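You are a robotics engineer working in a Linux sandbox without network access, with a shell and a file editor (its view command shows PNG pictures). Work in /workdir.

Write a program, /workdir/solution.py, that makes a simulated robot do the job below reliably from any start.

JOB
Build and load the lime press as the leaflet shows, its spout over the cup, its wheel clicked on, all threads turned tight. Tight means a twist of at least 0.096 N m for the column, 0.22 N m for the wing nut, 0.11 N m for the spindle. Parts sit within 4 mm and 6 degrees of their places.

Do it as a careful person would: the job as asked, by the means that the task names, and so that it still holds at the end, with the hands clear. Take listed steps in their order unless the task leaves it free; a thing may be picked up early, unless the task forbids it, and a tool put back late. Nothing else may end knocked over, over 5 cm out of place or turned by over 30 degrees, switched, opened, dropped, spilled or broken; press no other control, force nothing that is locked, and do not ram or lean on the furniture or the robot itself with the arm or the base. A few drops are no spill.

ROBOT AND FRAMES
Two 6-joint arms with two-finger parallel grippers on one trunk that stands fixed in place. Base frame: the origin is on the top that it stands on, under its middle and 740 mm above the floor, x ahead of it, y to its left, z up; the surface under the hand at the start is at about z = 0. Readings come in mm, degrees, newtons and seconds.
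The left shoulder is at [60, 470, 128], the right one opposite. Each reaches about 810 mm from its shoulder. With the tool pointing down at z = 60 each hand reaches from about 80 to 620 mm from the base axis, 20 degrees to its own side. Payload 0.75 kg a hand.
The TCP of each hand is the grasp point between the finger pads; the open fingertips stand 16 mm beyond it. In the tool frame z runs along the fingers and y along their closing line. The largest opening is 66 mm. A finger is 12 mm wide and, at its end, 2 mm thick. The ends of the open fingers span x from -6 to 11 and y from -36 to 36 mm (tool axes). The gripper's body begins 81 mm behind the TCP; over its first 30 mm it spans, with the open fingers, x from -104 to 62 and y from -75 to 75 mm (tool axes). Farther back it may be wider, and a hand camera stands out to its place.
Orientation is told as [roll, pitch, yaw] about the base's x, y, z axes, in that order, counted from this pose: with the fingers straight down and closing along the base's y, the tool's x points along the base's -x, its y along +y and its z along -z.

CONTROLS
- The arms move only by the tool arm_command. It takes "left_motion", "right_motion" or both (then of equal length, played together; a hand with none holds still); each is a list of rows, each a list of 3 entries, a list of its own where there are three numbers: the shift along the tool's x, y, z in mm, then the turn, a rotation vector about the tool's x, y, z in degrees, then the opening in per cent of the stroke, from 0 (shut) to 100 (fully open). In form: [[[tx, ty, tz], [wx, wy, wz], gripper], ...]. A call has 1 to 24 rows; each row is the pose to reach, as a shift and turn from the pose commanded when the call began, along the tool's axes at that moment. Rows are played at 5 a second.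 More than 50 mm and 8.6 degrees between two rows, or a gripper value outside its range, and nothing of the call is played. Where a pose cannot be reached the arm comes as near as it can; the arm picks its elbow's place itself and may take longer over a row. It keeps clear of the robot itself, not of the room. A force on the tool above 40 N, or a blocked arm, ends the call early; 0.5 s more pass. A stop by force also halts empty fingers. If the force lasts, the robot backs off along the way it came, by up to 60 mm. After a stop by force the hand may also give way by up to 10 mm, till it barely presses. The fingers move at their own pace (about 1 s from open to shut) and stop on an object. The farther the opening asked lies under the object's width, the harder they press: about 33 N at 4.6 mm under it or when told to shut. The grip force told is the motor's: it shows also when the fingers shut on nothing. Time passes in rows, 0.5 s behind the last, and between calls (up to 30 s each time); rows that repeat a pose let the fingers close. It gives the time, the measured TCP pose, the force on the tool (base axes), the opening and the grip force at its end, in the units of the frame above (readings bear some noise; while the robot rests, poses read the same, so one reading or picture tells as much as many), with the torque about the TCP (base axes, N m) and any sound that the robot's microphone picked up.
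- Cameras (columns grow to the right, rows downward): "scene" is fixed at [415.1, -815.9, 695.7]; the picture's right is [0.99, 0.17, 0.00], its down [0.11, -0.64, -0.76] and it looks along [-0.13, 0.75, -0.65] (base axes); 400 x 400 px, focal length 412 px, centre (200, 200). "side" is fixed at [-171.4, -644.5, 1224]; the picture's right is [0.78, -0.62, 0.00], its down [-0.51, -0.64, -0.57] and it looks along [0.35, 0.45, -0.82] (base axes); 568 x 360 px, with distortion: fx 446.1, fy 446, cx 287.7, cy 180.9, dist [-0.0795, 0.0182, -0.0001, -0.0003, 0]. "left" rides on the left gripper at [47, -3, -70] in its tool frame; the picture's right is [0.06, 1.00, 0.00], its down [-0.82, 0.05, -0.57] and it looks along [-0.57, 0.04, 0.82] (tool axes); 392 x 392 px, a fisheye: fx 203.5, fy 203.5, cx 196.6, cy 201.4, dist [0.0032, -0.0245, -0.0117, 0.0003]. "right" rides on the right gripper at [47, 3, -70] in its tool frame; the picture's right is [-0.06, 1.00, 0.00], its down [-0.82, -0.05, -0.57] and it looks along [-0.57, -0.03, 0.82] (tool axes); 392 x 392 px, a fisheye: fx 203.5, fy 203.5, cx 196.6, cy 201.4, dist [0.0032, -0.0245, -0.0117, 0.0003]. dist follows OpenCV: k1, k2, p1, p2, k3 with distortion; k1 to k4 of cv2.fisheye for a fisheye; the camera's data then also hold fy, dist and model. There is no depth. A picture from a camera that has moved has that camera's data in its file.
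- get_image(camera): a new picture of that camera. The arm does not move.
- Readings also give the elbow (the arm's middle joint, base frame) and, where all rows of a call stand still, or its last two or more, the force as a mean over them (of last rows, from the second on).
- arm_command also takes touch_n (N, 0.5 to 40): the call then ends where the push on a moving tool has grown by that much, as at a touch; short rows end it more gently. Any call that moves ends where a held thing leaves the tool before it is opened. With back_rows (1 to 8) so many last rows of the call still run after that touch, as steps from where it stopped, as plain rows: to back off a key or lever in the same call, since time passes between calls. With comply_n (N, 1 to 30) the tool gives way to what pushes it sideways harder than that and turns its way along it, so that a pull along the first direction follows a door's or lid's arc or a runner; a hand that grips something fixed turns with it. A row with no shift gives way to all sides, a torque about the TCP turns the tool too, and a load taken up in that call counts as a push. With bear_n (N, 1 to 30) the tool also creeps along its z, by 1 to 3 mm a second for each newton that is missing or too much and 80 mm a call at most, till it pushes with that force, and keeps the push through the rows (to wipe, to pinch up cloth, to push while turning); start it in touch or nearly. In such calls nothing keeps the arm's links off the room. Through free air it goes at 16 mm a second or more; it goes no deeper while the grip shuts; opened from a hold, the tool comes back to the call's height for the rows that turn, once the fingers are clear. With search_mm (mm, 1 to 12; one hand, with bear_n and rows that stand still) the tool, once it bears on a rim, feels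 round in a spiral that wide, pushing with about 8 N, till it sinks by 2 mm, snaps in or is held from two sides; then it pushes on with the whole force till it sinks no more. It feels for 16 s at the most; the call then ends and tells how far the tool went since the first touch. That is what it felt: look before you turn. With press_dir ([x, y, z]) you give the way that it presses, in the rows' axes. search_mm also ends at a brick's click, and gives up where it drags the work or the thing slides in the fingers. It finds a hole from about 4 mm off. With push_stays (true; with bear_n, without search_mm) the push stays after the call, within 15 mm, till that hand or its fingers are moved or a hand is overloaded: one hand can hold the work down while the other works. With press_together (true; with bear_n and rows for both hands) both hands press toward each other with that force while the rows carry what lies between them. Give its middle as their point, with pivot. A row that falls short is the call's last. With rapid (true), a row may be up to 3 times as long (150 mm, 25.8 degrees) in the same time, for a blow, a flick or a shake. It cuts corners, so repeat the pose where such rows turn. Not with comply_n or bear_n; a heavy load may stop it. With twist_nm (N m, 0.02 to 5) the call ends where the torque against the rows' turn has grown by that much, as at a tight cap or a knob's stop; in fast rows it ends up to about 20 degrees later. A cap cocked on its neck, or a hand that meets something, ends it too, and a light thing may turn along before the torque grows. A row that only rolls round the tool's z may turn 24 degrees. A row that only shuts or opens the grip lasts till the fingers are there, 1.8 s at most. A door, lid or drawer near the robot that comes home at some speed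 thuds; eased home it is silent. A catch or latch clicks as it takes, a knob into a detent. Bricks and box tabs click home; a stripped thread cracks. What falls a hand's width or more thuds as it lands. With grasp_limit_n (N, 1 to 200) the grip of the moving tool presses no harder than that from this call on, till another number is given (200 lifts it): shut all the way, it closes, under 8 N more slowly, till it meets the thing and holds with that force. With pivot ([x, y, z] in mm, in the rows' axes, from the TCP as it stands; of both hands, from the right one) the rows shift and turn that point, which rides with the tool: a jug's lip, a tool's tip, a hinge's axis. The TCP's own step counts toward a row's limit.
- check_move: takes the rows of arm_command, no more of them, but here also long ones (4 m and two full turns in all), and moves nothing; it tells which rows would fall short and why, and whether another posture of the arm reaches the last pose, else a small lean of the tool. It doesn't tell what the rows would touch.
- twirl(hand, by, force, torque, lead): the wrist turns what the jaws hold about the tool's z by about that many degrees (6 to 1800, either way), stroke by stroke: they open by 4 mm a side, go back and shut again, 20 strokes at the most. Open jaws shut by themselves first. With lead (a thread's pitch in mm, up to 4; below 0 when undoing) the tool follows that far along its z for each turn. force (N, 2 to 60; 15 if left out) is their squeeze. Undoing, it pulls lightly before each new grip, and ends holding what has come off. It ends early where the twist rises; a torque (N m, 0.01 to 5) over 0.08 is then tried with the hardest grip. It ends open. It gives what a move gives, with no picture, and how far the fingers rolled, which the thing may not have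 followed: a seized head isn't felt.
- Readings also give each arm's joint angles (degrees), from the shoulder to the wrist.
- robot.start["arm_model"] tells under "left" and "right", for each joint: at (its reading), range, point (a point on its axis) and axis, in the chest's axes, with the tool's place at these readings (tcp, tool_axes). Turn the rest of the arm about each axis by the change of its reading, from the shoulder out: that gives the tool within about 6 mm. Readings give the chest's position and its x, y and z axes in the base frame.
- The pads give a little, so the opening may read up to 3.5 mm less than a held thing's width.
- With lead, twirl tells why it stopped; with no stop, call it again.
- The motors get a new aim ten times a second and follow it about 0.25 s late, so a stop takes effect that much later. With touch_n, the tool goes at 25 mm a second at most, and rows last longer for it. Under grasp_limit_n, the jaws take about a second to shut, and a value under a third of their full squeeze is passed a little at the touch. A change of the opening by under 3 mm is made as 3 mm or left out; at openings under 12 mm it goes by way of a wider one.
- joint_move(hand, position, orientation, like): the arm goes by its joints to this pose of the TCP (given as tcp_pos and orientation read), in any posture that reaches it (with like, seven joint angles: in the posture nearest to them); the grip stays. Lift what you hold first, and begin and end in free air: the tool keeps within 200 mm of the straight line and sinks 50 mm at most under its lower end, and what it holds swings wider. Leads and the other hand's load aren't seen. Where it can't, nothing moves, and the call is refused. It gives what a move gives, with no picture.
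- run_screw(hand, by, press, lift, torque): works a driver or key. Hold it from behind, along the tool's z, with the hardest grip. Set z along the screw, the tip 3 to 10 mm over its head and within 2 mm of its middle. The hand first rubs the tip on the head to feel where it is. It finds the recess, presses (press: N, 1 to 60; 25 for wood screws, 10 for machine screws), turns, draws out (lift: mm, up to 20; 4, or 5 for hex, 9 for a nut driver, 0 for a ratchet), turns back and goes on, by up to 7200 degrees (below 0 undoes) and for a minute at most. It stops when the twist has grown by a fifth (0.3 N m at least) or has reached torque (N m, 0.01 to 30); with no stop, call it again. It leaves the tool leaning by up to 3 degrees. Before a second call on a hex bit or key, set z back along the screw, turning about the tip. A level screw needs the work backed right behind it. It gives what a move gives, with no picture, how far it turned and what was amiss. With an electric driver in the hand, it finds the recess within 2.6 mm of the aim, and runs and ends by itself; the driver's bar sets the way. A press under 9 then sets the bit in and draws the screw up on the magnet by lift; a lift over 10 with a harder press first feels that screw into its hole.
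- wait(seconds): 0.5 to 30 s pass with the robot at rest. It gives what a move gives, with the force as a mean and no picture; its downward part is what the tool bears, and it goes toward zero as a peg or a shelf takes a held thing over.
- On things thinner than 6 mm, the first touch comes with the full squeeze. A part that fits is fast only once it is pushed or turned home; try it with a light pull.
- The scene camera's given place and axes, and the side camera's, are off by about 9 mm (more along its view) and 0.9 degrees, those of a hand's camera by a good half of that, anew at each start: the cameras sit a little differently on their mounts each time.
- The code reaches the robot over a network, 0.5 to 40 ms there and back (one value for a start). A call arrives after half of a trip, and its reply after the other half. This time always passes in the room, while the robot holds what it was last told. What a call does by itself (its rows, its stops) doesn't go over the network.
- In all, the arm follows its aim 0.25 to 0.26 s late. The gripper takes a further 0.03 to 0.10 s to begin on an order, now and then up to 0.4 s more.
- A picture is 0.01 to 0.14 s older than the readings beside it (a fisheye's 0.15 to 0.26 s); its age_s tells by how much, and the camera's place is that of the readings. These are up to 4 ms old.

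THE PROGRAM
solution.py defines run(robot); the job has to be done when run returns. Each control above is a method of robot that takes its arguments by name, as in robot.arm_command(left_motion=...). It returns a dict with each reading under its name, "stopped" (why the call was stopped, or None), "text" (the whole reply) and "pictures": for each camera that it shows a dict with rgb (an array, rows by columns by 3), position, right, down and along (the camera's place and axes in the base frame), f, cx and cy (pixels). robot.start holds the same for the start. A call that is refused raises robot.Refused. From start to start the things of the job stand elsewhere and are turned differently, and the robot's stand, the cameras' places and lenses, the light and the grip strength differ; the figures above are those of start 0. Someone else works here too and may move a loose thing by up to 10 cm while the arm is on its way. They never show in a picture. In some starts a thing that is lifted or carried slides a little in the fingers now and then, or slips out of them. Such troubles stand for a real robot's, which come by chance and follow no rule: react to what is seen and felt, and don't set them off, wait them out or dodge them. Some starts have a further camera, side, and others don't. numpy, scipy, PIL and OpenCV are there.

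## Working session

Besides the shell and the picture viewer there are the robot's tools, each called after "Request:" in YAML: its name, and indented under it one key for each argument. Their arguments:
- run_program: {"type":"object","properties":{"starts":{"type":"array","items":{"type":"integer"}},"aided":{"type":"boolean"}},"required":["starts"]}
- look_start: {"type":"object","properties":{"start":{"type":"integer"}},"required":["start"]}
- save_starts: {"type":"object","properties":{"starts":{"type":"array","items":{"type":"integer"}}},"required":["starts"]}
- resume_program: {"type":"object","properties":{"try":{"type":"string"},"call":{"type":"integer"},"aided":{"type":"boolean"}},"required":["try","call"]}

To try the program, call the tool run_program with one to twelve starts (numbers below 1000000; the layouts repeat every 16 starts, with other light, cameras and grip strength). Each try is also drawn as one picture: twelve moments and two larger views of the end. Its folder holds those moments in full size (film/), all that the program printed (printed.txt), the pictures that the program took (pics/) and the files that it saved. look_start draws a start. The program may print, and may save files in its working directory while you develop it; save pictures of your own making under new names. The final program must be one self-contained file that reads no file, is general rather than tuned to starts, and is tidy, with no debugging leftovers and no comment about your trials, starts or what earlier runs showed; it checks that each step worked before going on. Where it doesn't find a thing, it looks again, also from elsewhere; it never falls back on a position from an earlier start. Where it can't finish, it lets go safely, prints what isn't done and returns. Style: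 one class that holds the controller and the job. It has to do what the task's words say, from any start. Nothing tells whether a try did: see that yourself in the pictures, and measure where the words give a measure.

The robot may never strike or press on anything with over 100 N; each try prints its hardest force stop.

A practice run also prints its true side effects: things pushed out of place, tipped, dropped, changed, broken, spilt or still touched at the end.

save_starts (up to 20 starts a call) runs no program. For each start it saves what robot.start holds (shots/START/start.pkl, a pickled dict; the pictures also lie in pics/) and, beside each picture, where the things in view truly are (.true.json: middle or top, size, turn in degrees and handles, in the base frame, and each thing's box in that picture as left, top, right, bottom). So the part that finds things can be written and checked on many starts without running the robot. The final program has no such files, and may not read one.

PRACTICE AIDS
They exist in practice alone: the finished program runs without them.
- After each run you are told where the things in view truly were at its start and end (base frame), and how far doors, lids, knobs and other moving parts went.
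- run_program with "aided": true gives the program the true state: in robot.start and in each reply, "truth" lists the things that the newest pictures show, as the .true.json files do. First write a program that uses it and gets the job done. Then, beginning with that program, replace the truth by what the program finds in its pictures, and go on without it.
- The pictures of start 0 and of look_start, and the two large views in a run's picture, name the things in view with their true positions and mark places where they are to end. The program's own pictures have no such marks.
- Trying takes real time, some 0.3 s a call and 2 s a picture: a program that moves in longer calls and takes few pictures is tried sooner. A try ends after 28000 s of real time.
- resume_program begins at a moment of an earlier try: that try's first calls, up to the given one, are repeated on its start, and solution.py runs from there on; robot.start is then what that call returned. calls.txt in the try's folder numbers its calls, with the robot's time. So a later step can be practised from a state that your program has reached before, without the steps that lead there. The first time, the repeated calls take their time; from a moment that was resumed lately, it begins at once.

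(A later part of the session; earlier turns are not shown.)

```bash
cd /workdir; sed -n 174,180p runs/030_start10/printed.txt | cut -c1-220; for s in 1 5 12 4; do echo "--- $s"; grep -n "" runs/030_start$s/printed.txt | awk '/wind nut/{f=1} /TRUE nut/{print; f=0} f' | grep -v sight | cut -c1-200 | head -36; done
```

```text
  sight crossbar 0.73 235 [-0.4 -0.2  0.2  0.4]
  wind nut right lean 6.0 start -49 friction 0.02
  stroke 0 w 15.1 pull [-0.9  0.9  0.2] gone 179 total 179 M 0.08 w 15.1 [-0.7 -0.5 -0.5] ([22.0, 70.0, 188.0], -74.0, 0)
  stroke 1 w 15.0 pull [ 0.1 -0.1  0.3] gone 179 total 358 M 0.10 w 15.0 [-0.6  1.   0.3] ([22.0, 70.0, 188.0], 104.0, 0)
  sight crossbar 0.69 276 [-0.  -0.4 -0.  -0. ]
the nut is not on its thread.
  measure nut [379.7 -13.5 188.6] [-0.0, -0.0, 1.0] support 0.79 colour 0.71
--- 1
174:  wind nut left lean 0.2 start -84 friction 0.05
175:  stroke 0 w 14.8 pull [-0.5  1.5 -1.4] gone 179 total 179 M 0.09 w 14.8 [-2.3  0.4 -2. ] ([22.0, 70.0, 188.0], 31.0, 0)
176:  stroke 1 w 14.8 pull [-1.1  1.4  0. ] gone 180 total 359 M 0.09 w 14.8 [-3.4 -0.4 -0.6] ([22.0, 70.0, 188.0], -150.0, 0)
178:  stroke 2 w 14.8 pull [-0.4  0.4 -0.1] gone 180 total 539 M 0.08 w 14.8 [-1.3  0.5 -0.6] ([22.0, 70.0, 187.0], 31.0, 0)
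179:  stroke 3 w 14.8 pull [-0.3  0.3 -0.4] gone 180 total 719 M 0.05 w 14.8 [-1.5 -1.2 -0.9] ([22.0, 70.0, 186.0], -150.0, 0)
181:  stroke 4 w 14.8 pull [ 0.7 -1.2  0.1] gone 179 total 898 M 0.03 w 14.8 [-0.9 -2.5 -0.6] ([22.0, 70.0, 186.0], 30.0, 0)
182:  stroke 5 w 14.6 pull [-0.6 -0.2  2.8] gone 180 total 1078 M 0.10 w 14.6 [-0.   0.1  2. ] ([22.0, 70.0, 185.0], -150.0, 0)
184:  stroke 6 w 14.6 pull [-0.  -0.2  0.2] gone 179 total 1257 M 0.07 w 14.6 [ 0.4 -0.3 -0.6] ([22.0, 70.0, 184.0], 31.0, 0)
185:  stroke 7 w 14.6 pull [-1.6  2.1  2.5] gone 180 total 1436 M 0.08 w 14.6 [-1.9  2.   1.8] ([22.0, 70.0, 184.0], -149.0, 0)
187:  stroke 8 w 14.6 pull [-1.5  0.9  1.1] gone 179 total 1615 M 0.06 w 14.6 [-0.7  2.1  0.4] ([22.0, 70.0, 183.0], 34.0, 0)
188:  stroke 9 w 14.6 pull [-1.3  0.7 -0.1] gone 179 total 1795 M 0.05 w 14.6 [-1.5  1.2 -0.7] ([22.0, 70.0, 183.0], -146.0, 0)
190:  stroke 10 w 14.6 pull [-1.6  1.7  1.6] gone 179 total 1974 M 0.07 w 14.6 [-2.3  0.9  1.2] ([22.0, 70.0, 182.0], 36.0, 0)
191:  stroke 11 w 20.3 pull [-0.   0.1  0.2] gone 179 total 2153 M 0.07 w 20.3 [-2.5 -1.3  0.1] ([22.0, 70.0, 182.0], -83.0, 0)
193:  [825 1109s] stops so far: 2, the hardest at 42 N / stopped in row 5 (left hand): the torque grew by the amount asked
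194:  stroke 12 w 14.8 pull [-2.8 -1.7  2.3] gone 66 total 2220 M -0.11 w 14.8 [-1.5 -0.3  2.2] ([22.0, 70.0, 181.0], -167.0, 0)
195:  tighten [0.21, 0.13, 0.17, 0.41] w 15.1 ([22.0, 70.0, 181.0], -167.0, 0)
196:TRUE nut ([22.0, 70.0, 181.0], -168.0, 0) [([356.0, -30.0, 30.0], -90.0, 0)]
217:  wind nut right lean 0.0 start -86 friction 0.03
218:  stroke 0 w 14.8 pull [-1.  -1.2 -0.5] gone 179 total 179 M 0.07 w 14.8 [ 0.1 -2.8 -0.9] ([22.0, -70.0, 188.0], -45.0, 0)
219:  stroke 1 w 14.8 pull [-0.7 -1.7  0.1] gone 180 total 359 M 0.09 w 14.8 [-0.5 -2.  -0.3] ([22.0, -70.0, 188.0], 136.0, 0)
221:  stroke 2 w 14.8 pull [-1.  -1.5  1.3] gone 179 total 538 M 0.06 w 14.8 [ 0.8 -3.5  0.9] ([22.0, -70.0, 187.0], -43.0, 0)
222:  stroke 3 w 14.8 pull [-1.2 -1.3  0. ] gone 179 total 717 M 0.11 w 14.8 [ 1.4 -4.1 -0.4] ([22.0, -70.0, 186.0], 138.0, 0)
224:  stroke 4 w 14.8 pull [-0.9 -1.9  0.4] gone 179 total 897 M 0.06 w 14.8 [ 0.9 -3.3 -0.5] ([22.0, -70.0, 186.0], -40.0, 0)
225:  stroke 5 w 14.8 pull [ 0.1 -0.5 -0.4] gone 179 total 1076 M 0.08 w 14.8 [ 1.9 -2.2 -0.9] ([22.0, -70.0, 185.0], 142.0, 0)
227:  stroke 6 w 14.8 pull [-0.9 -0.9  0.1] gone 179 total 1255 M 0.09 w 14.8 [ 1.9 -3.7 -0.4] ([22.0, -70.0, 184.0], -36.0, 0)
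228:  stroke 7 w 14.8 pull [-2.2 -2.1  0.1] gone 179 total 1435 M 0.10 w 14.6 [ 0.9 -5.4 -0.3] ([22.0, -70.0, 184.0], 147.0, 0)
230:  stroke 8 w 14.6 pull [-1.5 -2.2  0. ] gone 179 total 1614 M 0.11 w 14.6 [ 1.6 -5.4 -0.5] ([22.0, -70.0, 183.0], -32.0, 0)
231:  stroke 9 w 14.6 pull [-1.9 -1.7 -1.9] gone 180 total 1794 M 0.09 w 14.6 [ 0.3 -3.8 -2.5] ([22.0, -70.0, 183.0], 148.0, 0)
233:  stroke 10 w 14.6 pull [-1.3 -1.4  0.1] gone 180 total 1973 M 0.08 w 14.6 [ 2.6 -5.6 -0.5] ([22.0, -70.0, 182.0], -32.0, 0)
234:  stroke 11 w 14.6 pull [-1.7 -2.   0.4] gone 179 total 2152 M 0.07 w 14.6 [ 1.4 -5.4 -0.1] ([22.0, -70.0, 181.0], 148.0, 0)
236:  [1032 1396s] stops so far: 2, the hardest at 42 N / stopped in row 2 (right hand): the torque grew by the amount asked
237:  stroke 12 w 14.6 pull [-2.3 -2.  -0.6] gone 17 total 2169 M -0.13 w 14.8 [-2.4 -1.1 -0.5] ([22.0, -70.0, 181.0], 131.0, 0)
238:  tighten [0.22, 0.2, 0.19, 0.14, 0.15, 0.27, 0.29, 0.4] w 14.8 ([22.0, -70.0, 181.0], 123.0, 0)
239:TRUE nut ([22.0, -70.0, 181.0], 123.0, 0) [([356.0, -30.0, 30.0], -90.0, 0)]
--- 5
167:  wind nut left lean 0.4 start 26 friction 0.07
168:  stroke 0 w 14.9 pull [-0.5 -0.2 -0.1] gone 132 total 132 M 0.07 w 14.9 [-3.5  4.1 -0.8] ([22.0, 70.0, 188.0], -28.0, 0)
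169:  [695 937s] stopped in row 7 (left hand): the torque grew by the amount asked
170:  stroke 1 w 14.9 pull [ 2.6  1.3 -0.7] gone 131 total 264 M -0.05 w 14.9 [-5.4  1.6 -1.2] ([23.0, 70.0, 188.0], -159.0, 0)
171:  tighten [-0.01, -0.02, 0.02, -0.03, -0.01, 0.04] w 14.9 ([23.0, 70.0, 188.0], 178.0, 0)
173:  stroke 2 w 14.9 pull [2. 2. 0.] gone 180 total 443 M 0.12 w 14.9 [-3.3  2.  -0.5] ([23.0, 70.0, 187.0], -2.0, 0)
174:  stroke 3 w 14.9 pull [1.9 2.7 0.3] gone 179 total 622 M 0.11 w 14.9 [-4.3  2.8 -0.6] ([23.0, 70.0, 187.0], 180.0, 0)
176:  stroke 4 w 14.6 pull [1.2 1.4 1.6] gone 179 total 802 M 0.10 w 14.6 [-3.8  1.8  1.1] ([23.0, 70.0, 186.0], 6.0, 0)
177:  stroke 5 w 14.6 pull [ 1.5  2.8 -0. ] gone 179 total 981 M 0.15 w 14.6 [-5.5  3.3 -0.7] ([23.0, 70.0, 185.0], -173.0, 0)
179:  stroke 6 w 14.6 pull [-1.4  0.6  0.2] gone 179 total 1160 M 0.06 w 14.6 [-3.3  0.6 -0.3] ([23.0, 70.0, 185.0], 8.0, 0)
180:  stroke 7 w 14.6 pull [ 0.9  1.8 -2.9] gone 179 total 1339 M 0.09 w 14.6 [-4.2  2.5 -3.7] ([23.0, 70.0, 184.0], -172.0, 0)
182:  stroke 8 w 14.6 pull [1.9 0.1 0. ] gone 179 total 1518 M 0.09 w 14.6 [-5.1  0.7 -0.3] ([23.0, 70.0, 183.0], 9.0, 0)
183:  stroke 9 w 14.6 pull [-0.5  0.5 -0.3] gone 179 total 1697 M 0.06 w 14.6 [-2.3  0.6 -1. ] ([23.0, 70.0, 183.0], -170.0, 0)
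185:  stroke 10 w 14.6 pull [ 0.  3. -0.] gone 179 total 1876 M 0.15 w 14.6 [-5.6  4.3 -0.5] ([21.8, 69.4, 182.0], 8.0, 0)
186:  stroke 11 w 14.6 pull [-0.3  1.1  1.3] gone 180 total 2056 M 0.07 w 14.6 [-2.4  1.2  0.7] ([21.8, 69.4, 182.0], -172.0, 0)
188:  [803 1093s] stopped in row 5 (left hand): the torque grew by the amount asked
189:  stroke 12 w 14.6 pull [-0.4  0.3  0.1] gone 85 total 2140 M -0.19 w 14.6 [ 0.2  0.7 -0.3] ([21.8, 69.4, 181.0], 99.0, 0)
190:  tighten [0.2, 0.2, 0.14, 0.13, 0.21, 0.26, 0.33] w 14.9 ([21.8, 69.4, 181.0], 92.0, 0)
191:TRUE nut ([21.8, 69.4, 181.0], 92.0, 0) [([357.0, 21.0, 30.0], -91.0, 0)]
202:  wind nut right lean 0.1 start -97 friction 0.03
203:  stroke 0 w 14.9 pull [ 0.3  0.9 -1.3] gone 179 total 179 M 0.04 w 14.9 [ 0.3  1.  -1.8] ([22.2, -69.6, 188.0], 150.0, 0)
204:  stroke 1 w 14.9 pull [ 0.  -0.5  0.2] gone 179 total 358 M 0.08 w 14.9 [-0.8 -0.2 -0.4] ([22.2, -70.6, 188.0], -28.0, 0)
206:  stroke 2 w 14.9 pull [-0.5  0.3 -0.1] gone 179 total 537 M 0.05 w 14.9 [ 0.8 -0.4 -0.8] ([22.2, -69.6, 187.0], 152.0, 0)
207:  stroke 3 w 14.9 pull [-0.2 -1.1  0.1] gone 179 total 717 M 0.13 w 14.9 [-2.6  0.2 -0.4] ([22.2, -70.6, 186.0], -27.0, 0)
209:  stroke 4 w 14.9 pull [-1.2  0.6 -1. ] gone 180 total 896 M 0.07 w 14.6 [ 3.8 -2.4 -1.6] ([22.2, -70.6, 186.0], 161.0, 0)
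210:  stroke 5 w 14.6 pull [-0.1 -1.1  0.1] gone 180 total 1076 M 0.06 w 14.6 [ 3.4 -3.2 -0.2] ([22.2, -70.6, 185.0], -19.0, 0)
212:  stroke 6 w 14.6 pull [-1.6  0.1 -1.7] gone 179 total 1255 M 0.03 w 14.6 [ 3.1 -3.5 -2.2] ([22.2, -70.6, 184.0], 162.0, 0)
213:  stroke 7 w 14.6 pull [-0.4 -0.3  1.8] gone 179 total 1434 M 0.07 w 14.6 [ 1.6 -1.5  1.2] ([22.2, -70.6, 184.0], -18.0, 0)
215:  stroke 8 w 14.6 pull [1.8 1.5 0.1] gone 179 total 1613 M 0.05 w 14.6 [ 3.6  0.4 -0.5] ([22.2, -70.6, 183.0], 163.0, 0)
216:  stroke 9 w 14.6 pull [ 0.5  0.8 -1.3] gone 179 total 1792 M 0.05 w 14.6 [ 3.7 -1.7 -1.8] ([22.2, -70.6, 183.0], -17.0, 0)
218:  stroke 10 w 14.6 pull [ 0.1 -0.   1.2] gone 179 total 1971 M 0.03 w 14.6 [ 2.9 -1.6  0.7] ([22.2, -69.6, 182.0], 163.0, 0)
219:  stroke 11 w 14.6 pull [ 0.2 -0.9 -1.6] gone 179 total 2150 M 0.09 w 14.6 [ 1.3 -1.8 -2.2] ([22.2, -70.6, 181.0], -17.0, 0)
221:  [960 1311s] stopped in row 3 (right hand): the torque grew by the amount asked
222:  stroke 12 w 14.6 pull [-0.  -1.2  1. ] gone 25 total 2175 M -0.12 w 14.9 [ 1.3 -2.   1.1] ([22.2, -70.6, 181.0], -43.0, 0)
223:  tighten [0.2, 0.22, 0.14, 0.18, 0.38] w 14.9 ([22.2, -70.6, 181.0], -43.0, 0)
224:TRUE nut ([22.2, -70.6, 181.0], -43.0, 0) [([357.0, 21.0, 30.0], -91.0, 0)]
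--- 12
213:  wind nut left lean 0.1 start 33 friction 0.02
214:  stroke 0 w 14.8 pull [-0.3 -0.   0. ] gone 126 total 126 M 0.07 w 14.8 [-0.8  1.2 -0.5] ([23.0, 70.0, 188.0], -35.0, 0)
215:  stroke 1 w 14.8 pull [-0.1  0.7 -0.5] gone 179 total 305 M 0.07 w 14.8 [ 0.1  0.4 -1.3] ([23.0, 70.0, 188.0], 146.0, 0)
217:  stroke 2 w 14.8 pull [ 0.3  0.5 -0.2] gone 179 total 484 M 0.03 w 14.8 [-0.4  1.2 -0.8] ([23.0, 70.0, 187.0], -33.0, 0)
218:  stroke 3 w 14.8 pull [ 0.5 -0.1 -0.5] gone 180 total 664 M 0.08 w 14.8 [ 0.1  0.5 -1. ] ([23.0, 70.0, 186.0], 148.0, 0)
220:  stroke 4 w 14.8 pull [-0.2 -0.   0. ] gone 179 total 843 M 0.09 w 14.8 [ 0.7 -0.6 -0.7] ([23.0, 70.0, 186.0], -31.0, 0)
221:  stroke 5 w 14.8 pull [ 0.6 -0.2  0.2] gone 179 total 1022 M 0.07 w 14.7 [ 0.3  0.  -0.2] ([23.0, 70.0, 185.0], 151.0, 0)
223:  stroke 6 w 14.7 pull [ 1.8 -1.1  0.2] gone 179 total 1201 M 0.07 w 14.7 [-1.   0.9 -0.5] ([23.0, 69.0, 185.0], -28.0, 0)
224:  stroke 7 w 14.7 pull [-0.1  0.6  0.3] gone 179 total 1380 M 0.05 w 14.4 [ 1.6 -0.6 -0.3] ([23.0, 70.0, 184.0], 156.0, 0)
226:  stroke 8 w 14.2 pull [-1.8 -0.8  0.1] gone 180 total 1560 M 0.14 w 14.2 [ 3.7 -3.4 -0.3] ([22.0, 70.0, 183.0], -23.0, 0)
227:  stroke 9 w 14.8 pull [2.5 0.5 0.3] gone 180 total 1739 M 0.08 w 14.8 [-1.7  3.2 -0.2] ([22.0, 69.0, 183.0], 148.0, 0)
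229:  stroke 10 w 14.8 pull [-0.   0.3 -0.6] gone 180 total 1919 M 0.07 w 14.8 [-0.1  0.6 -1.1] ([22.0, 70.0, 182.0], -32.0, 0)
230:  stroke 11 w 14.8 pull [0.3 0.2 0.3] gone 179 total 2098 M 0.06 w 14.8 [ 0.7  0.1 -0.4] ([22.0, 70.0, 182.0], 150.0, 0)
232:  [1132 1370s] stops so far: 1, the hardest at 41 N / stopped in row 4 (left hand): the torque grew by the amount asked
233:  stroke 12 w 14.8 pull [-0.   0.1 -0. ] gone 63 total 2161 M -0.14 w 14.5 [-0.   1.2 -0. ] ([22.0, 70.0, 181.0], 97.0, 0)
234:  tighten [0.16, 0.19, 0.23, 0.23, 0.18, 0.32] w 14.5 ([22.0, 70.0, 181.0], 86.0, 0)
235:TRUE nut ([22.0, 70.0, 181.0], 86.0, 0) [([306.0, -29.0, 30.0], -90.0, 0)]
251:  wind nut right lean 0.2 start 39 friction 0.05
252:  stroke 0 w 14.8 pull [-0.4  0.3  0.2] gone 122 total 122 M 0.11 w 14.8 [ 1.5  2.6 -0.1] ([23.0, -70.0, 188.0], 72.0, 0)
253:  stroke 1 w 14.8 pull [ 0.9 -0.6 -1.2] gone 180 total 302 M 0.08 w 14.8 [ 0.8 -1.5 -1.7] ([23.0, -70.0, 188.0], -108.0, 0)
255:  stroke 2 w 14.8 pull [ 2.  -1.  -0.1] gone 179 total 481 M 0.05 w 14.8 [ 1.2 -5.  -0.2] ([23.0, -70.0, 187.0], 72.0, 0)
256:  stroke 3 w 14.7 pull [ 0.7 -1.  -0.1] gone 179 total 660 M 0.07 w 14.7 [ 0.1 -2.9 -0.9] ([23.0, -70.0, 187.0], -108.0, 0)
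258:  stroke 4 w 14.5 pull [ 1.7 -0.9  1.3] gone 179 total 840 M 0.13 w 14.5 [ 1.3 -8.3  1.1] ([22.8, -69.4, 186.0], 72.0, 0)
259:  stroke 5 w 14.5 pull [ 2.3 -1.6 -0.7] gone 180 total 1019 M 0.09 w 14.5 [ 2.1 -7.  -1.3] ([22.8, -69.4, 185.0], -108.0, 0)
261:  stroke 6 w 14.5 pull [ 1.3 -0.8 -0.1] gone 180 total 1199 M 0.17 w 14.5 [ 1.3 -9.  -0.7] ([22.8, -69.4, 185.0], 71.0, 0)
262:  stroke 7 w 14.5 pull [ 1.3 -0.3  2.3] gone 179 total 1378 M 0.15 w 14.5 [ 1.8 -7.5  1.9] ([22.8, -69.4, 184.0], -107.0, 0)
264:  stroke 8 w 14.7 pull [ 1.5 -0.1  0.3] gone 180 total 1558 M 0.10 w 14.5 [ 2.1 -5.7 -0. ] ([22.8, -69.4, 183.0], 74.0, 0)
265:  stroke 9 w 14.5 pull [ 1.6 -0.8  0.3] gone 180 total 1738 M 0.11 w 14.5 [ 3.  -8.3 -0. ] ([22.8, -69.4, 183.0], -104.0, 0)
267:  stroke 10 w 14.5 pull [ 1.2  0.1 -0. ] gone 180 total 1917 M 0.09 w 14.5 [ 2.4 -6.4 -0.3] ([22.8, -69.4, 182.0], 78.0, 0)
268:  stroke 11 w 14.7 pull [ 2.6 -1.   0. ] gone 179 total 2096 M 0.08 w 14.7 [ 2.8 -1.4 -0.5] ([22.8, -69.4, 182.0], -99.0, 0)
270:  [1354 1631s] stops so far: 1, the hardest at 41 N / stopped in row 4 (right hand): the torque grew by the amount asked
271:  stroke 12 w 14.7 pull [-0.1  0.1 -1.4] gone 70 total 2166 M -0.18 w 14.5 [ 4.7 -3.2 -1.4] ([22.8, -69.4, 181.0], -163.0, 0)
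272:  tighten [0.17, 0.18, 0.24, 0.24, 0.21, 0.16, 0.09, 0.09, 0.16, 0.19, 0.28, 0.28, 0.31] w 14.8 ([22.8, -69.4, 181.0], -173.0, 0)
273:TRUE nut ([21.8, -69.4, 181.0], -173.0, 0) [([306.0, -30.0, 30.0], -89.0, 0)]
--- 4
179:  wind nut left lean 0.1 start 29 friction 0.06
180:  stroke 0 w 14.8 pull [-0.5 -0.5 -0.3] gone 129 total 129 M 0.11 w 14.8 [-3.8  3.8 -0.6] ([23.0, 70.0, 188.0], -23.0, 0)
181:  stroke 1 w 14.8 pull [2.  1.7 0.2] gone 179 total 309 M 0.10 w 14.8 [-4.8  4.5 -0.6] ([23.0, 70.0, 188.0], 158.0, 0)
183:  stroke 2 w 14.8 pull [-0.3 -0.1 -0.1] gone 180 total 489 M 0.09 w 14.8 [-3.4  1.1 -0.7] ([23.0, 70.0, 187.0], -22.0, 0)
184:  stroke 3 w 14.8 pull [-0.1 -0.5  0.1] gone 179 total 668 M 0.11 w 14.8 [-2.   0.3 -0.2] ([23.0, 70.0, 186.0], 159.0, 0)
186:  stroke 4 w 14.8 pull [-0.8 -1.2  0.2] gone 179 total 847 M 0.11 w 14.8 [-2.5 -0.5 -0.4] ([23.0, 70.0, 186.0], -20.0, 0)
187:  stroke 5 w 14.8 pull [-0.4  0.1 -1.7] gone 179 total 1026 M 0.08 w 14.8 [-3.2  1.2 -2.3] ([23.0, 70.0, 185.0], 161.0, 0)
189:  stroke 6 w 14.8 pull [-0.5 -0.4 -0.2] gone 179 total 1205 M 0.07 w 14.8 [-2.7  0.4 -0.9] ([23.0, 70.0, 185.0], -18.0, 0)
190:  stroke 7 w 14.8 pull [ 0.  -0.1 -0.6] gone 179 total 1384 M 0.09 w 14.8 [-3.6  1.2 -1.1] ([23.0, 70.0, 184.0], 163.0, 0)
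192:  stroke 8 w 14.8 pull [-1.1 -1.5  0.1] gone 179 total 1564 M 0.10 w 14.8 [-4.2 -0.4 -0.5] ([22.0, 70.0, 183.0], -15.0, 0)
193:  stroke 9 w 14.8 pull [-2.7 -1.   0.2] gone 179 total 1743 M 0.14 w 14.4 [-2.3 -0.9 -0.3] ([22.0, 70.0, 183.0], 168.0, 0)
195:  stroke 10 w 14.4 pull [-0.3 -1.7  0.2] gone 180 total 1923 M 0.12 w 14.4 [-5.5  0.4 -0.6] ([23.0, 70.0, 182.0], -10.0, 0)
196:  stroke 11 w 14.4 pull [-0.5 -0.1  0. ] gone 179 total 2102 M 0.07 w 14.4 [-1.9  0.2 -0.7] ([23.0, 70.0, 182.0], 171.0, 0)
198:  [878 1198s] stopped in row 6 (left hand): the torque grew by the amount asked
199:  stroke 12 w 14.4 pull [-0.9 -1.4  0.3] gone 75 total 2177 M -0.22 w 14.8 [-4.1 -4.8 -0. ] ([22.0, 70.0, 181.0], 93.0, 0)
200:  tighten [0.16, 0.21, 0.19, 0.44] w 14.8 ([22.0, 70.0, 181.0], 93.0, 0)
201:TRUE nut ([23.0, 70.0, 181.0], 93.0, 0) [([355.0, 70.0, 30.0], -90.0, 0)]
```

```bash
cd /workdir; grep -n "" runs/030_start4/printed.txt | awk '/TRUE nut/{f=1} f' | cut -c1-200 | head -40; echo; grep -n "slipped\|left the tool\|thud" runs/0{29,30}_start*/printed.txt | cut -c1-160; python3 show.py 030_start14 | tail -75 | head -24
```

```text
201:TRUE nut ([23.0, 70.0, 181.0], 93.0, 0) [([355.0, 70.0, 30.0], -90.0, 0)]
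202:== mark 892 t=1214 wall=2477 nut
203:  measure nut [430.9 -60.8   9.6] [0.45, -0.89, 0.1] support 0.58 colour 0.90
204:  plan nut right lean 75 w 39 cost 57
205:  last look 0.60 0.62 [-0.3 -0.1  0.2 -0.1  0.2  0.2] [-0.2 -0.1 -0.1  0.1  0.   0. ]
206:  grasp [ 0.1  0.7  0.3  0.3 -0.2  0.1] w 10.1 f 32.7 [0.2, 0.4, 0.1]
207:the nut is not in the fingers.
208:  measure nut [426.  -61.4   3.6] [-0.84, 0.54, 0.08] support 0.41 colour 0.40
209:  measure nut [ 479.7 -233.7   23.1] [-0.0, -0.0, 1.0] support 0.55 colour 0.37
210:  measure nut [ 466.8 -240.1   12.8] [-0.0, -0.0, 1.0] support 0.21 colour 0.01
211:  measure nut [470.8 -85.8   9. ] [0.0, 0.0, 1.0] support 0.58 colour 0.17
212:  measure nut [ 412.4 -128.    10.6] [0.86, 0.52, 0.01] support 0.60 colour 0.12
213:  measure nut [436.4 -47.8   9.2] [0.79, -0.61, -0.01] support 0.71 colour 0.92
214:no hand can take the nut.
215:  measure nut [437.  -47.9  10.2] [0.81, -0.59, 0.07] support 0.62 colour 0.91
216:no hand can take the nut.
217:  measure nut [436.2 -47.8   9.1] [0.76, -0.65, -0.0] support 0.65 colour 0.91
218:no hand can take the nut.
219:  measure nut [436.9 -47.7   9.9] [0.81, -0.58, 0.04] support 0.63 colour 0.91
220:no hand can take the nut.
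221:  measure nut [436.8 -47.7  10. ] [0.81, -0.59, 0.06] support 0.61 colour 0.91
222:no hand can take the nut.
223:                                                                                                                                                                                                    
224:FAILED the nut cannot be fitted

runs/030_start1/printed.txt:206:  [880 1182s] stops so far: 2, the hardest at 42 N / stopped in row 10 (right hand): the held thing left the tool
runs/030_start1/printed.txt:207:the nut has slipped out of the fingers.
runs/030_start1/printed.txt:254:  [1093 1478s] heard: thud, thud / stops so far: 2, the hardest at 42 N
runs/030_start10/printed.txt:184:  [767 1001s] stopped in row 3 (right hand): the held thing left the tool
runs/030_start10/printed.txt:185:the nut has slipped out of the fingers.
runs/030_start14/printed.txt:198:  [851 1117s] heard: thud
runs/030_start14/printed.txt:221:  [959 1234s] heard: thud
runs/030_start14/printed.txt:237:  [1057 1349s] stopped in row 3 (right hand): the held thing left the tool
runs/030_start14/printed.txt:238:the nut has slipped out of the fingers.
20 l look_at  n68 | 21 l look_at  n71 | 22 l grasp  n77 | 23 l sight_site cup n85 | 24 l two_views  n98 | 25 l look_at  n101 | 26 l look_at  n104 | 27 l look_at  n107 | 28 l grasp  n110 | 29 l sight_site pan n121 | 30 l two_views  n132 | 31 l look_at  n135 | 32 l look_at  n138 | 33 l look_at  n141 | 34 l grasp  n144 | 35 l sight_site disc n153 | 36 l two_views  n180 | 37 l look_at  n183 | 38 l look_at  n186 | 39 l look_at  n189 | 40 l grasp  n192 | 41 l look_at  n198 | 42 l look_at  n201 | 43 l look_at  n204 | 44 l look_at  n207 | 45 l grasp  n210 | 46 l sight_site basket n219 | 47 l two_views  n232 | 48 l look_at  n235 | 49 l look_at  n238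 | 50 l look_at  n241 | 51 r look_at  n245 | 52 r look_at  n248 | 53 r grasp  n251 | 54 r sight_site lime n259 | 55 r two_views  n271 | 56 r look_at  n274 | 57 l look_at  n278 | 58 l look_at  n281 | 59 r look_at  n285 | 60 r look_at  n288 | 61 r grasp  n291 | 62 r sight_site lime n302 | 63 r two_views  n313 | 64 r look_at  n316 | 65 l look_at  n320 | 66 l look_at  n323 | 67 r look_at  n327 | 68 r look_at  n330 | 69 r grasp  n333 | 70 r sight_site plunger n344 | 71 r two_views  n354 | 72 r look_at  n357 | 73 r look_at  n360 | 74 r look_at  n363 | 75 r grasp  n366 | 76 r sight_site column n375 | 77 r sight_site  n390 | 78 r sight_site  n408 | 79 r sight_site  n426 | 80 r sight_site  n443 | 81 r sight_site  n461 | 82 r look_at  n485 | 83 r look_at  n488 | 84 r grasp  n491 | 85 r sight_site column n500 | 86 r sight_site  n520 | 87 r sight_site  n539 | 88 r sight_site  n553 | 89 r sight_site  n567 | 90 r sight_site  n585 | 91 r look_at  n608 | 92 r look_at  n611 | 93 r grasp  n614 | 94 r sight_site crossbar n625 | 95 r two_views  n647 | 96 r look_at  n650 | 97 r look_at  n653 | 98 r look_at  n656 | 99 r grasp  n659 | 100 r sight_site washer n667 | 101 r two_views  n677 | 102 r look_at  n680 | 103 r look_at  n683 | 104 r look_at  n686 | 105 r grasp  n692 | 106 r sight_site washer n700 | 107 r two_views  n736 | 108 r look_at  n739 | 109 r look_at  n742 | 110 r look_at  n745 | 111 r grasp  n751 | 112 r sight_site nut n762 | 113 r sight_site  n779 | 114 r look_at  n809 | 115 r look_at  n812 | 116 r grasp  n818 | 117 r sight_site nut n829 | 121 r sight_site nut n841 | 122 r sight_site  n861 | 123 r look_at  n876 | 124 r look_at  n879 | 125 r look_at  n882 | 126 r look_at  n885 | 127 r grasp  n912 | 128 r look_at  n930 | 129 r look_at  n933 | 130 r grasp  n939 | 131 r sight_site nut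 n950 | 132 r sight_site nut n954 | 133 r sight_site  n969 | 134 r look_at  n982 | 135 r look_at  n985 | 136 r look_at  n988 | 137 r look_at  n991 | 138 l look_at  n1013 | 139 l look_at  n1016 | 140 l grasp  n1019 | 141 r look_at  n1039 | 142 r look_at  n1042 | 143 r grasp  n1048 | 144 r look_at  n1063 | 145 r look_at  n1066 | 146 r look_at  n1069 | 147 r look_at  n1072 | 148 r look_at  n1096 | 149 r look_at  n1099 | 150 r look_at  n1123 | 151 r look_at  n1126
```

View /workdir/start0/pics/000_side.png

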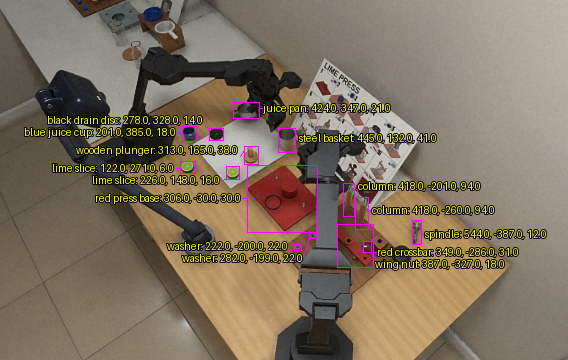

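```bash
cd /workdir; cat show.py; python3 show.py 030_start14 112 113 117 122 kinds=nut,crossbar half=110 k=2 c=2
```

```text
from dev import *
def overlay(L,v,kinds=None,half=100,k=2,centre=None,frames=()):
    base=nudged(L.base_guess,np.r_[v.errors[24:26],0,0,0,v.errors[26]]); eye=v.camera[:3,3]
    tool=v.camera@inverse(v.mount); A=[];B=[]
    for kind,f in list(v.parts)+list(frames):
        if f is not None and kind!=v.load and (kinds is None or kind in kinds): A.append(project(v,place(f,outline(SHAPES[kind],place(inverse(f),eye),0.02)[:,0])))
    if v.load: f=tool@v.hold; B.append(project(v,place(f,outline(SHAPES[v.load],place(inverse(f),eye),0.02)[:,0])))
    C=project(v,place(base,base_edges(place(inverse(base),eye))[::2,0]))
    pts=[np.vstack(A or [[[-99,-99]]]),np.vstack(B or [[[-99,-99]]]),C]
    return draw(v.rgb,pts,np.array(centre or (196,170)),half,k)
if __name__=='__main__':
    L=load(sys.argv[1]); a=[x for x in sys.argv[2:] if '=' not in x]; o=dict(x.split('=') for x in sys.argv[2:] if '=' in x)
    if not a: print(' | '.join('%d %s %s %s n%d'%(i,v.arm.name[0],v.tag,v.load or '',v.n) for i,v in enumerate(L.views) if v.tag not in('survey','view_base'))); sys.exit()
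    half=int(o.get('half',100)); k=int(o.get('k',2))
    ims=[overlay(L,L.views[int(i)],o['kinds'].split(',') if 'kinds' in o else None,half,k,eval(o.get('c','None'))) for i in a]
    n=int(o.get('cols',3)); ims+=[0*ims[0]]*(-len(ims)%n if len(ims)>n else 0)
    cv2.imwrite('v/s.png',np.vstack([np.hstack(ims[i:i+n]) for i in range(0,len(ims),n)]))Traceback (most recent call last):
  File "/workdir/show.py", line 15, in <module>
    ims=[overlay(L,L.views[int(i)],o['kinds'].split(',') if 'kinds' in o else None,half,k,eval(o.get('c','None'))) for i in a]
         ~~~~~~~^^^^^^^^^^^^^^^^^^^^^^^^^^^^^^^^^^^^^^^^^^^^^^^^^^^^^^^^^^^^^^^^^^^^^^^^^^^^^^^^^^^^^^^^^^^^^^^^^^
  File "/workdir/show.py", line 10, in overlay
    return draw(v.rgb,pts,np.array(centre or (196,170)),half,k)
  File "/workdir/dev.py", line 14, in draw
    a=(255*(rgb[c[1]-half:c[1]+half,c[0]-half:c[0]+half,::-1]/255.)**gamma).astype(np.uint8); a=cv2.resize(a,None,fx=k,fy=k,interpolation=cv2.INTER_CUBIC)
                ~^^^
IndexError: invalid index to scalar variable.
```

```bash
cd /workdir; python3 show.py 030_start14 112 113 117 122 kinds=nut,crossbar half=110 k=2 cols=2
```

```text
(no output)
```

View /workdir/v/s.png

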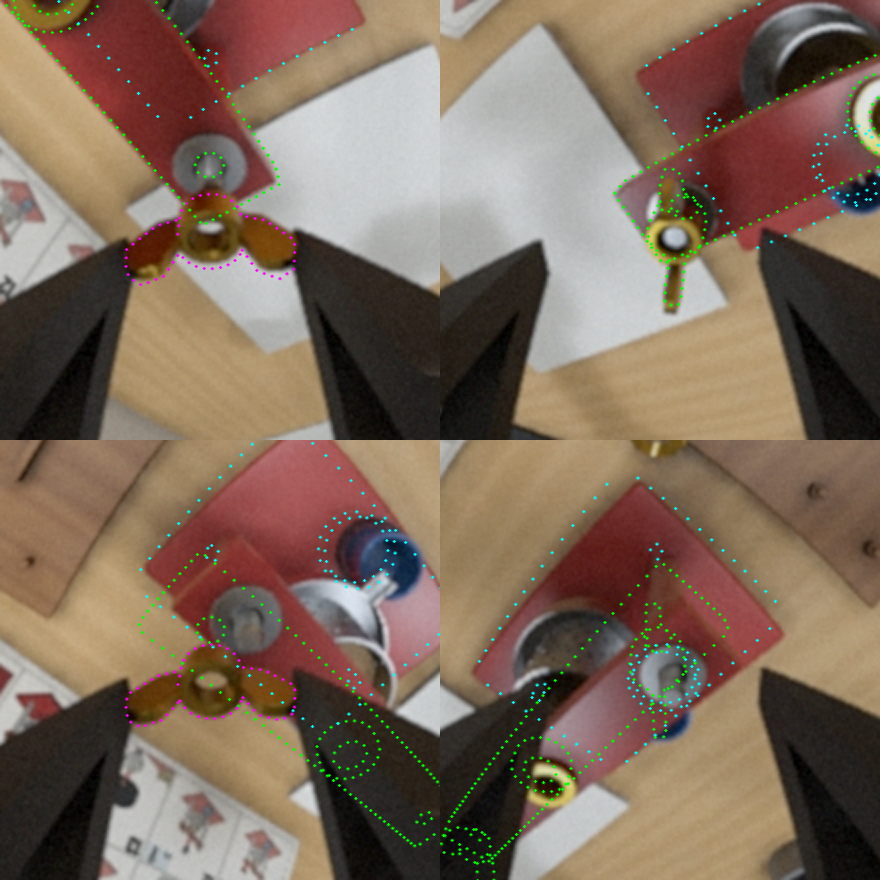

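```bash
cd /workdir; for s in 1 5 12; do echo "--- $s"; grep -n "" runs/030_start$s/printed.txt | awk '/TRUE nut/{n++} n>=2' | grep -v "stroke\|sight crossbar 0.[5-9]" | cut -c1-170 ; done
```

```text
--- 1
239:TRUE nut ([22.0, -70.0, 181.0], 123.0, 0) [([356.0, -30.0, 30.0], -90.0, 0)]
240:== mark 1044 t=1407 wall=2976 nut
241:  measure spindle [ 456.7 -126.1   11.6] [0.96, 0.21, 0.16] support 0.62 colour 0.56
242:  plan spindle right lean 90 w 28 cost 38
243:  last look 0.43 0.48 [ 0.7 -2.1  0.6 -0.5  0.5  2.2] [ 0.2 -0.2  0.  -0.1  0.   0.5]
244:  grasp [ 1.7 -0.6 -1.5 -0.2 -0.4 -0.2] w 27.0 f 32.1 [2.2, 2.1, 0.1]
245:  base None [0. 0. 0.]
246:  hold 0.57 190 [-0.4  1.   0.8  0.   0.4  1. ]
248:  poke [1.5 5.8] at [ 1.8  6.3 24.5] reached 24.5 of entry 22.5 [-0.8, -1.0, 6.5]
249:  poke [0. 0.] at [-0.3  0.5 26.1] reached 22.3 of entry 22.5 [3.9, 3.9, 5.2]
250:  down to [ 4.1 -1.  22.3] [3.9, 3.9, 5.2]
252:  wind spindle right lean 9.2 start -90 friction 0.06
254:  [1093 1478s] heard: thud, thud / stops so far: 2, the hardest at 42 N
255:the spindle is not on its thread.
256:  measure spindle [367.2 -20.7 200.7] [-0.24, 0.0, 0.97] support 0.29 colour 0.48
257:  measure spindle [81.5 95.6 12. ] [-0.93, 0.34, 0.16] support 0.03 colour 0.19
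258:  measure spindle [289.   64.3  15.4] [-1.0, 0.04, -0.06] support -0.14 colour 0.17
259:  [1141 1541s] left hand out of reach, approached as far as the arm can: row 6 (row 6: the arm would meet the robot's body; short by 6.0 mm and 8.0 degrees) / stops s
260:  measure spindle [ 74.  104.1  22.1] [0.88, -0.45, 0.16] support 0.28 colour 0.36
261:  measure spindle [ 63.3 103.3  12.2] [0.88, -0.46, 0.16] support 0.50 colour 0.46
262:  measure spindle [ 64.1 103.9  12.5] [0.88, -0.46, 0.16] support 0.54 colour 0.51
263:  plan spindle left lean 46 w 28 cost 15
264:  last look 0.52 0.57 [ 0.1 -0.3  0.3 -0.3 -0.5  0.4] [-0.2 -0.3  0.   0.   0.   0.2]
265:  grasp [-0.2 -0.1  0.  -0.   0.  -0.2] w 26.8 f 31.9 [-0.6, 1.0, 0.4]
266:  base None [0. 0. 0.]
267:  hold 0.76 147 [ 2.2 -1.  -2.2  0.6  5.7 -0.6]
269:  poke [5.2 3. ] at [ 5.5  3.2 24.5] reached 24.1 of entry 22.5 [0.5, -0.8, 6.3]
270:  poke [0. 0.] at [-1.1  0.2 23.6] reached 21.8 of entry 22.5 [-0.8, 2.5, 6.6]
271:  down to [ 0.6 -1.3 21.8] [-0.8, 2.5, 6.6]
273:  wind spindle right lean 8.6 start -90 friction 0.04
286:  [1255 1709s] stops so far: 2, the hardest at 42 N / stopped in row 3 (right hand): the torque grew by the amount asked
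288:  tighten [0.2, 0.35, 0.26, 0.23, 0.36] w 27.0 ([23.0, 0.0, 191.0], -6.0, 0)
289:TRUE spindle ([23.0, 0.0, 191.0], -6.0, 0) [([356.0, -30.0, 30.0], -90.0, 0)]
290:== mark 1270 t=1725 wall=3518 spindle
291:  measure wheel [ 326.5 -374.4   10. ] [-0.0, 0.0, 1.0] support 0.14 colour 0.00
292:  measure wheel [ 279.9 -337.5   22. ] [-0.0, 0.0, 1.0] support 0.98 colour 0.79
293:  measure wheel [ 280.4 -337.5   22. ] [0.0, 0.0, 1.0] support 0.91 colour 0.83
294:  plan wheel right lean 20 w 56 cost 10
295:  last look 0.91 0.93 [-0.   0.2 -0.1 -0.   0.5  0.1] [ 0.   0.3 -0.  -0.   0.2  0. ]
296:  grasp [ 0.6 -0.7 -1.  -0.2  0.1 -0.3] w 54.6 f 31.7 [-1.5, 1.0, 7.4]
297:  hold 0.89 129 [ 0.5  0.1 -0.3 -0.1  0.4  0. ]
299:  poke [0. 0.] at [-0.5 -1.  17.5] reached 4.9 of entry 12.0 [3.5, 5.1, 1.4]
300:  down to [0.5 0.5 2.7] [3.6, 4.2, 2.1]
302:  press 8 [0.5 0.2 0.2] [3.0, 5.3, 9.2] False ([-21.0, -341.0, 21.0], -95.0, 0)
303:  press 14 [0.4 0.2 0.2] [2.6, 4.3, 13.9] False ([-21.0, -341.0, 21.0], -95.0, 0)
304:  [1316 1782s] heard: snap / stops so far: 2, the hardest at 42 N
305:  press 20 [ 0.1  0.6 -0.6] [1.5, 3.1, 21.2] True ([-21.0, -341.0, 21.0], -95.0, 0)
306:TRUE wheel ([-21.0, -341.0, 21.0], -95.0, 0) [([356.0, -30.0, 30.0], -90.0, 0)]
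307:== mark 1319 t=1787 wall=3636 wheel
308:                                                                                                                                                                      
309:ALL DONE
--- 5
224:TRUE nut ([22.2, -70.6, 181.0], -43.0, 0) [([357.0, 21.0, 30.0], -91.0, 0)]
225:== mark 969 t=1319 wall=2997 nut
226:  measure spindle [ 402.5 -416.3   12.5] [-0.7, -0.69, 0.16] support 0.57 colour 0.53
227:  plan spindle right lean 46 w 28 cost 22
228:  last look 0.43 0.39 [-0.5  0.9  1.4  0.4  0.1  0.1] [-0.2  0.4 -0.2  0.   0.   0.4]
229:  grasp [ 0.1 -0.1  0.2 -0.4 -0.  -0.3] w 27.0 f 33.2 [-2.7, -0.4, 1.3]
230:  base None [0. 0. 0.]
231:  hold 0.82 165 [-1.6  0.4  2.3 -0.4  0.1  0.4]
233:  poke [-5.1  3.1] at [-5.4  3.8 25.9] reached 23.7 of entry 22.5 [0.3, 0.0, 7.8]
234:  poke [0. 0.] at [ 1.   1.1 28.6] reached 21.0 of entry 22.5 [0.3, -0.6, 7.3]
235:  down to [ 0.8  2.2 21. ] [0.3, -0.6, 7.3]
237:  wind spindle left lean 11.4 start -90 friction 0.04
250:  [1094 1499s] stopped in row 3 (left hand): the torque grew by the amount asked
252:  tighten [0.19, 0.48, 0.41, 0.28, 0.34] w 27.0 ([23.0, -0.6, 191.0], -77.0, 0)
253:TRUE spindle ([23.0, -0.6, 191.0], -77.0, 0) [([357.0, 21.0, 30.0], -91.0, 0)]
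254:== mark 1105 t=1510 wall=3382 spindle
255:  measure wheel [ 502.8 -369.1   17.9] [0.04, -0.26, 0.97] support 0.78 colour 0.77
256:  plan wheel right lean 30 w 56 cost 12
257:  last look 0.76 0.76 [ 0.4 -0.   0.   0.3 -0.8 -0.5] [ 0.4 -0.2 -0.1  0.  -0.3 -0.3]
258:  grasp [-0.  -0.1 -0.5 -0.1  0.1 -0.1] w 54.9 f 33.0 [2.3, 2.1, -0.3]
259:  base None [0. 0. 0.]
260:  hold 0.88 137 [-0.2 -0.   0.3 -0.2 -0.7  0.1]
262:  poke [0. 0.] at [ 0.3 -0.4 14.6] reached 5.4 of entry 12.0 [2.3, 4.9, 1.9]
263:  down to [0.6 0.4 2.4] [2.0, 3.8, 1.8]
264:  sight crossbar 0.49 106 [-0.2 -0.3 -0.   0.1]
265:  press 8 [-0.   0.3  1.8] [2.2, -3.6, 9.9] False 
266:  press 14 [-1.   0.9  0.9] [-1.8, 3.3, 9.9] False 
267:  [1143 1570s] heard: snap
268:  press 20 [-0.5  0.7  1. ] [0.9, -0.8, 21.4] True 
269:TRUE wheel  [([357.0, 21.0, 30.0], -91.0, 0)]
270:== mark 1146 t=1575 wall=3494 wheel
271:                                                                                                                                                                      
272:ALL DONE
--- 12
273:TRUE nut ([21.8, -69.4, 181.0], -173.0, 0) [([306.0, -30.0, 30.0], -89.0, 0)]
274:== mark 1371 t=1645 wall=3477 nut
275:  measure spindle [ 460.4 -382.9   15.2] [0.74, 0.67, -0.05] support 0.63 colour 0.53
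276:  plan spindle right lean -64 w 28 cost 42
277:  last look 0.50 0.43 [-0.2 -0.2  0.1  0.4 -1.1 -0.3] [-0.   0.   0.3  0.  -0.1 -0.3]
278:  grasp [ 0.6 -0.1 -0.6  0.1  0.2 -0.1] w 26.8 f 32.8 [-4.9, -1.4, 0.5]
279:  base None [0. 0. 0.]
280:  hold 0.76 136 [-0.3 -0.3  1.8  0.1  1.2  0.2]
281:  sight crossbar 0.43 123 [ 1.1  1.3 -0.  -1.5]
282:  poke [4.2 4.2] at [ 4.2  3.4 24.4] reached 23.1 of entry 22.5 [3.6, 0.9, 8.7]
283:  poke [0. 0.] at [ 0.1  0.2 26.1] reached 22.9 of entry 22.5 [2.8, 0.0, 7.5]
284:  poke [1.7 1. ] at [ 1.9  1.  24.3] reached 22.9 of entry 22.5 [0.6, -0.6, 6.5]
285:  poke [0. 2.] at [ 0.3  2.4 25.2] reached 22.8 of entry 22.5 [2.3, -0.7, 7.4]
286:  poke [-1.7  1. ] at [-1.6  1.1 24.5] reached 22.9 of entry 22.5 [4.2, 0.2, 6.4]
287:  poke [-1.7 -1. ] at [-1.7 -0.1 26.6] reached 22.2 of entry 22.5 [0.1, -0.9, 7.2]
288:  poke [-0. -2.] at [ 0.1 -1.9 25.5] reached 23.6 of entry 22.5 [1.4, 0.7, 9.4]
289:  poke [ 1.7 -1. ] at [ 1.7 -0.3 25.7] reached 23.6 of entry 22.5 [0.3, 0.1, 6.0]
290:the spindle does not go into its place.
291:  base None [0. 0. 0.]
292:  hold 0.72 136 [-2.3 -0.2 -2.4  0.1 -3.   0.1]
293:  sight crossbar 0.44 117 [-0.1  0.6 -0.  -0.3]
294:  poke [4.4 4.1] at [ 5.6  4.4 23.7] reached 22.8 of entry 22.5 [2.2, -1.4, 8.8]
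295:  poke [0. 0.] at [-0.5  0.2 26.4] reached 20.2 of entry 22.5 [-3.3, -8.5, 5.6]
296:  down to [-1.8 -4.4 20.2] [-3.3, -8.5, 5.6]
298:  [1458 1760s] stops so far: 2, the hardest at 48 N / stopped in row 6 (right hand): the force on the tool passed its limit at 48 N (the readings are from after the s
299:  wind spindle right lean 3.7 start -90 friction 0.03
310:  [1519 1862s] stops so far: 2, the hardest at 48 N / stopped in row 8 (right hand): the torque grew by the amount asked
312:  tighten [0.22, 0.25, 0.26, 0.42, 0.49] w 26.8 ([22.0, 0.6, 191.0], -51.0, 0)
313:TRUE spindle ([23.0, 0.6, 191.0], -51.0, 0) [([306.0, -29.0, 30.0], -89.0, 0)]
314:== mark 1534 t=1879 wall=4019 spindle
315:  measure wheel [ 251.7 -354.9   20.8] [0.0, 0.0, 1.0] support 0.95 colour 0.79
316:  plan wheel right lean 10 w 56 cost 3
317:  last look 0.91 0.91 [-0.2 -0.   0.4  0.2  0.6  0.1] [-0.1 -0.1  0.2 -0.2  0.   0. ]
318:  grasp [ 0.2  0.2  0.   0.  -0.1  0. ] w 54.8 f 32.4 [-1.5, -1.0, 0.2]
319:  hold 0.94 143 [ 0.5 -0.1 -0.2  0.3  0.3  0. ]
321:  poke [0. 0.] at [ 0.6 -0.  15.6] reached 14.0 of entry 12.0 [1.8, 2.2, 13.3]
322:  poke [1.1 0.6] at [ 0.4 -1.9 16.5] reached 13.8 of entry 12.0 [-0.1, 1.0, 12.6]
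323:  poke [0.  1.3] at [ 0.5  1.9 15. ] reached 13.9 of entry 12.0 [0.6, 1.9, 13.0]
324:  poke [-1.1  0.6] at [-1.6  0.7 13.5] reached 13.7 of entry 12.0 [0.8, 1.4, 14.1]
325:  poke [-1.1 -0.7] at [-2.  -0.3 13.9] reached 13.7 of entry 12.0 [-0.5, 1.5, 12.4]
326:  poke [-0.  -1.3] at [ 0.1  0.1 13.4] reached 13.8 of entry 12.0 [-0.3, 0.1, 14.6]
327:  poke [ 1.1 -0.7] at [ 0.2 -1.5 16.3] reached 13.8 of entry 12.0 [1.1, 1.5, 11.9]
328:the wheel does not go into its place.
329:  hold 0.98 143 [ 0.3  0.  -0.2 -0.1  1.4  0. ]
331:  poke [0. 0.] at [ 1.1 -1.  14.1] reached 14.0 of entry 12.0 [1.2, 1.3, 11.5]
332:  poke [1.1 0.6] at [ 2.1  2.  14.5] reached 14.2 of entry 12.0 [1.2, 1.9, 13.3]
333:  poke [0.  1.3] at [-0.7  1.  13.7] reached 14.1 of entry 12.0 [-0.3, 1.2, 13.5]
334:  poke [-1.1  0.6] at [-1.5 -0.9 14.7] reached 14.1 of entry 12.0 [0.2, 2.7, 10.3]
335:  poke [-1.1 -0.7] at [-1.5 -0.2 15.5] reached 13.9 of entry 12.0 [0.4, 0.5, 12.7]
336:  poke [-0.  -1.3] at [-0.1 -1.1 13.6] reached 13.9 of entry 12.0 [1.9, 2.0, 14.0]
337:  poke [ 1.1 -0.7] at [ 1.5 -0.5 15.4] reached 13.9 of entry 12.0 [0.1, -0.3, 14.0]
338:  poke [1.3 2.3] at [ 0.9  2.3 15.6] reached 13.7 of entry 12.0 [0.7, 2.1, 13.6]
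339:  poke [0.  2.6] at [-0.3  1.8 14.7] reached 13.6 of entry 12.0 [1.3, 0.9, 13.3]
340:  poke [-1.3  2.3] at [-1.2  3.2 13.5] reached 13.7 of entry 12.0 [1.2, 2.4, 12.0]
341:  poke [-2.3  1.3] at [-2.8  1.1 13.4] reached 13.7 of entry 12.0 [-0.2, 0.9, 11.7]
342:  poke [-2.6  0. ] at [-2.1  0.8 14.9] reached 13.6 of entry 12.0 [0.6, 0.2, 14.9]
343:  poke [-2.3 -1.3] at [-2.  -0.3 16.3] reached 13.4 of entry 12.0 [0.4, 1.0, 13.5]
344:  poke [-1.3 -2.3] at [-1.5 -2.4 18.3] reached 11.7 of entry 12.0 [2.0, 0.9, 11.3]
345:  poke [-0.  -2.6] at [-0.1 -2.6 14.1] reached 10.8 of entry 12.0 [1.6, 1.2, 11.2]
346:  poke [ 1.3 -2.3] at [ 1.3 -2.3 14.9] reached 10.4 of entry 12.0 [1.5, 0.4, 9.4]
347:  poke [ 2.3 -1.3] at [ 2.9 -0.3 14.9] reached 13.3 of entry 12.0 [0.3, 0.3, 11.3]
348:  poke [ 2.6 -0. ] at [ 4.1 -0.4 14.7] reached 13.2 of entry 12.0 [2.5, 4.0, 10.9]
349:  poke [2.3 1.3] at [ 3.8  2.1 14.4] reached 13.4 of entry 12.0 [2.3, 1.3, 11.9]
350:the wheel does not go into its place.
351:  measure wheel [ 252.1 -354.7   21. ] [-0.0, 0.0, 1.0] support 0.93 colour 0.80
352:  plan wheel right lean 10 w 56 cost 7
353:  last look 0.90 0.88 [ 0.2 -0.2  0.4 -0.8 -0.4 -0.4] [ 0.2 -0.1  0.4 -0.  -0.  -0.1]
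354:  grasp [-0.2 -0.6 -1.1 -0.  -0.1  0.3] w 54.9 f 32.6 [1.6, 1.8, 0.4]
355:  hold 0.97 141 [-0.2  0.   0.2 -0.3 -0.6  0.1]
357:  poke [0. 0.] at [-0.4  0.2 14.6] reached 14.3 of entry 12.0 [3.3, 6.3, 7.1]
358:  poke [1.1 0.6] at [ 2.1  0.5 13.9] reached 14.1 of entry 12.0 [4.0, 3.9, 8.1]
359:  poke [0.  1.3] at [-1.6  1.6 13.8] reached 13.5 of entry 12.0 [-0.1, 3.2, 14.1]
360:  poke [-1.1  0.6] at [-0.2  2.4 14.4] reached 13.5 of entry 12.0 [0.7, 2.0, 14.3]
361:  poke [-1.1 -0.7] at [-1.3 -2.9 12.9] reached 6.8 of entry 12.0 [2.5, 0.2, 11.4]
362:  down to [ 0.  -3.7  6.8] [-0.7, -4.1, -3.1]
363:  sight crossbar 0.49 100 [0.4 0.3 0.  0. ]
364:  press 8 [ 0.2 -0.4  4.8] [1.6, 3.4, 12.1] False ([-60.7, -325.0, 21.0], -90.0, 0)
365:  press 14 [-0.2 -1.1  0.7] [2.0, 4.1, 15.0] False ([-60.7, -325.0, 21.0], -90.0, 0)
366:  press 20 [-0.6 -0.9  0.2] [1.3, 1.5, 21.2] False ([-60.7, -325.0, 21.0], -90.0, 0)
367:  [1813 2247s] heard: snap / stops so far: 2, the hardest at 48 N
368:  press 25 [-0.1 -0.9  0. ] [0.7, 1.7, 28.1] True ([-60.7, -325.0, 21.0], -90.0, 0)
369:TRUE wheel ([-60.7, -325.0, 21.0], -90.0, 0) [([306.0, -29.0, 30.0], -89.0, 0)]
370:== mark 1816 t=2252 wall=5071 wheel
371:                                                                                                                                                                      
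372:ALL DONE
```

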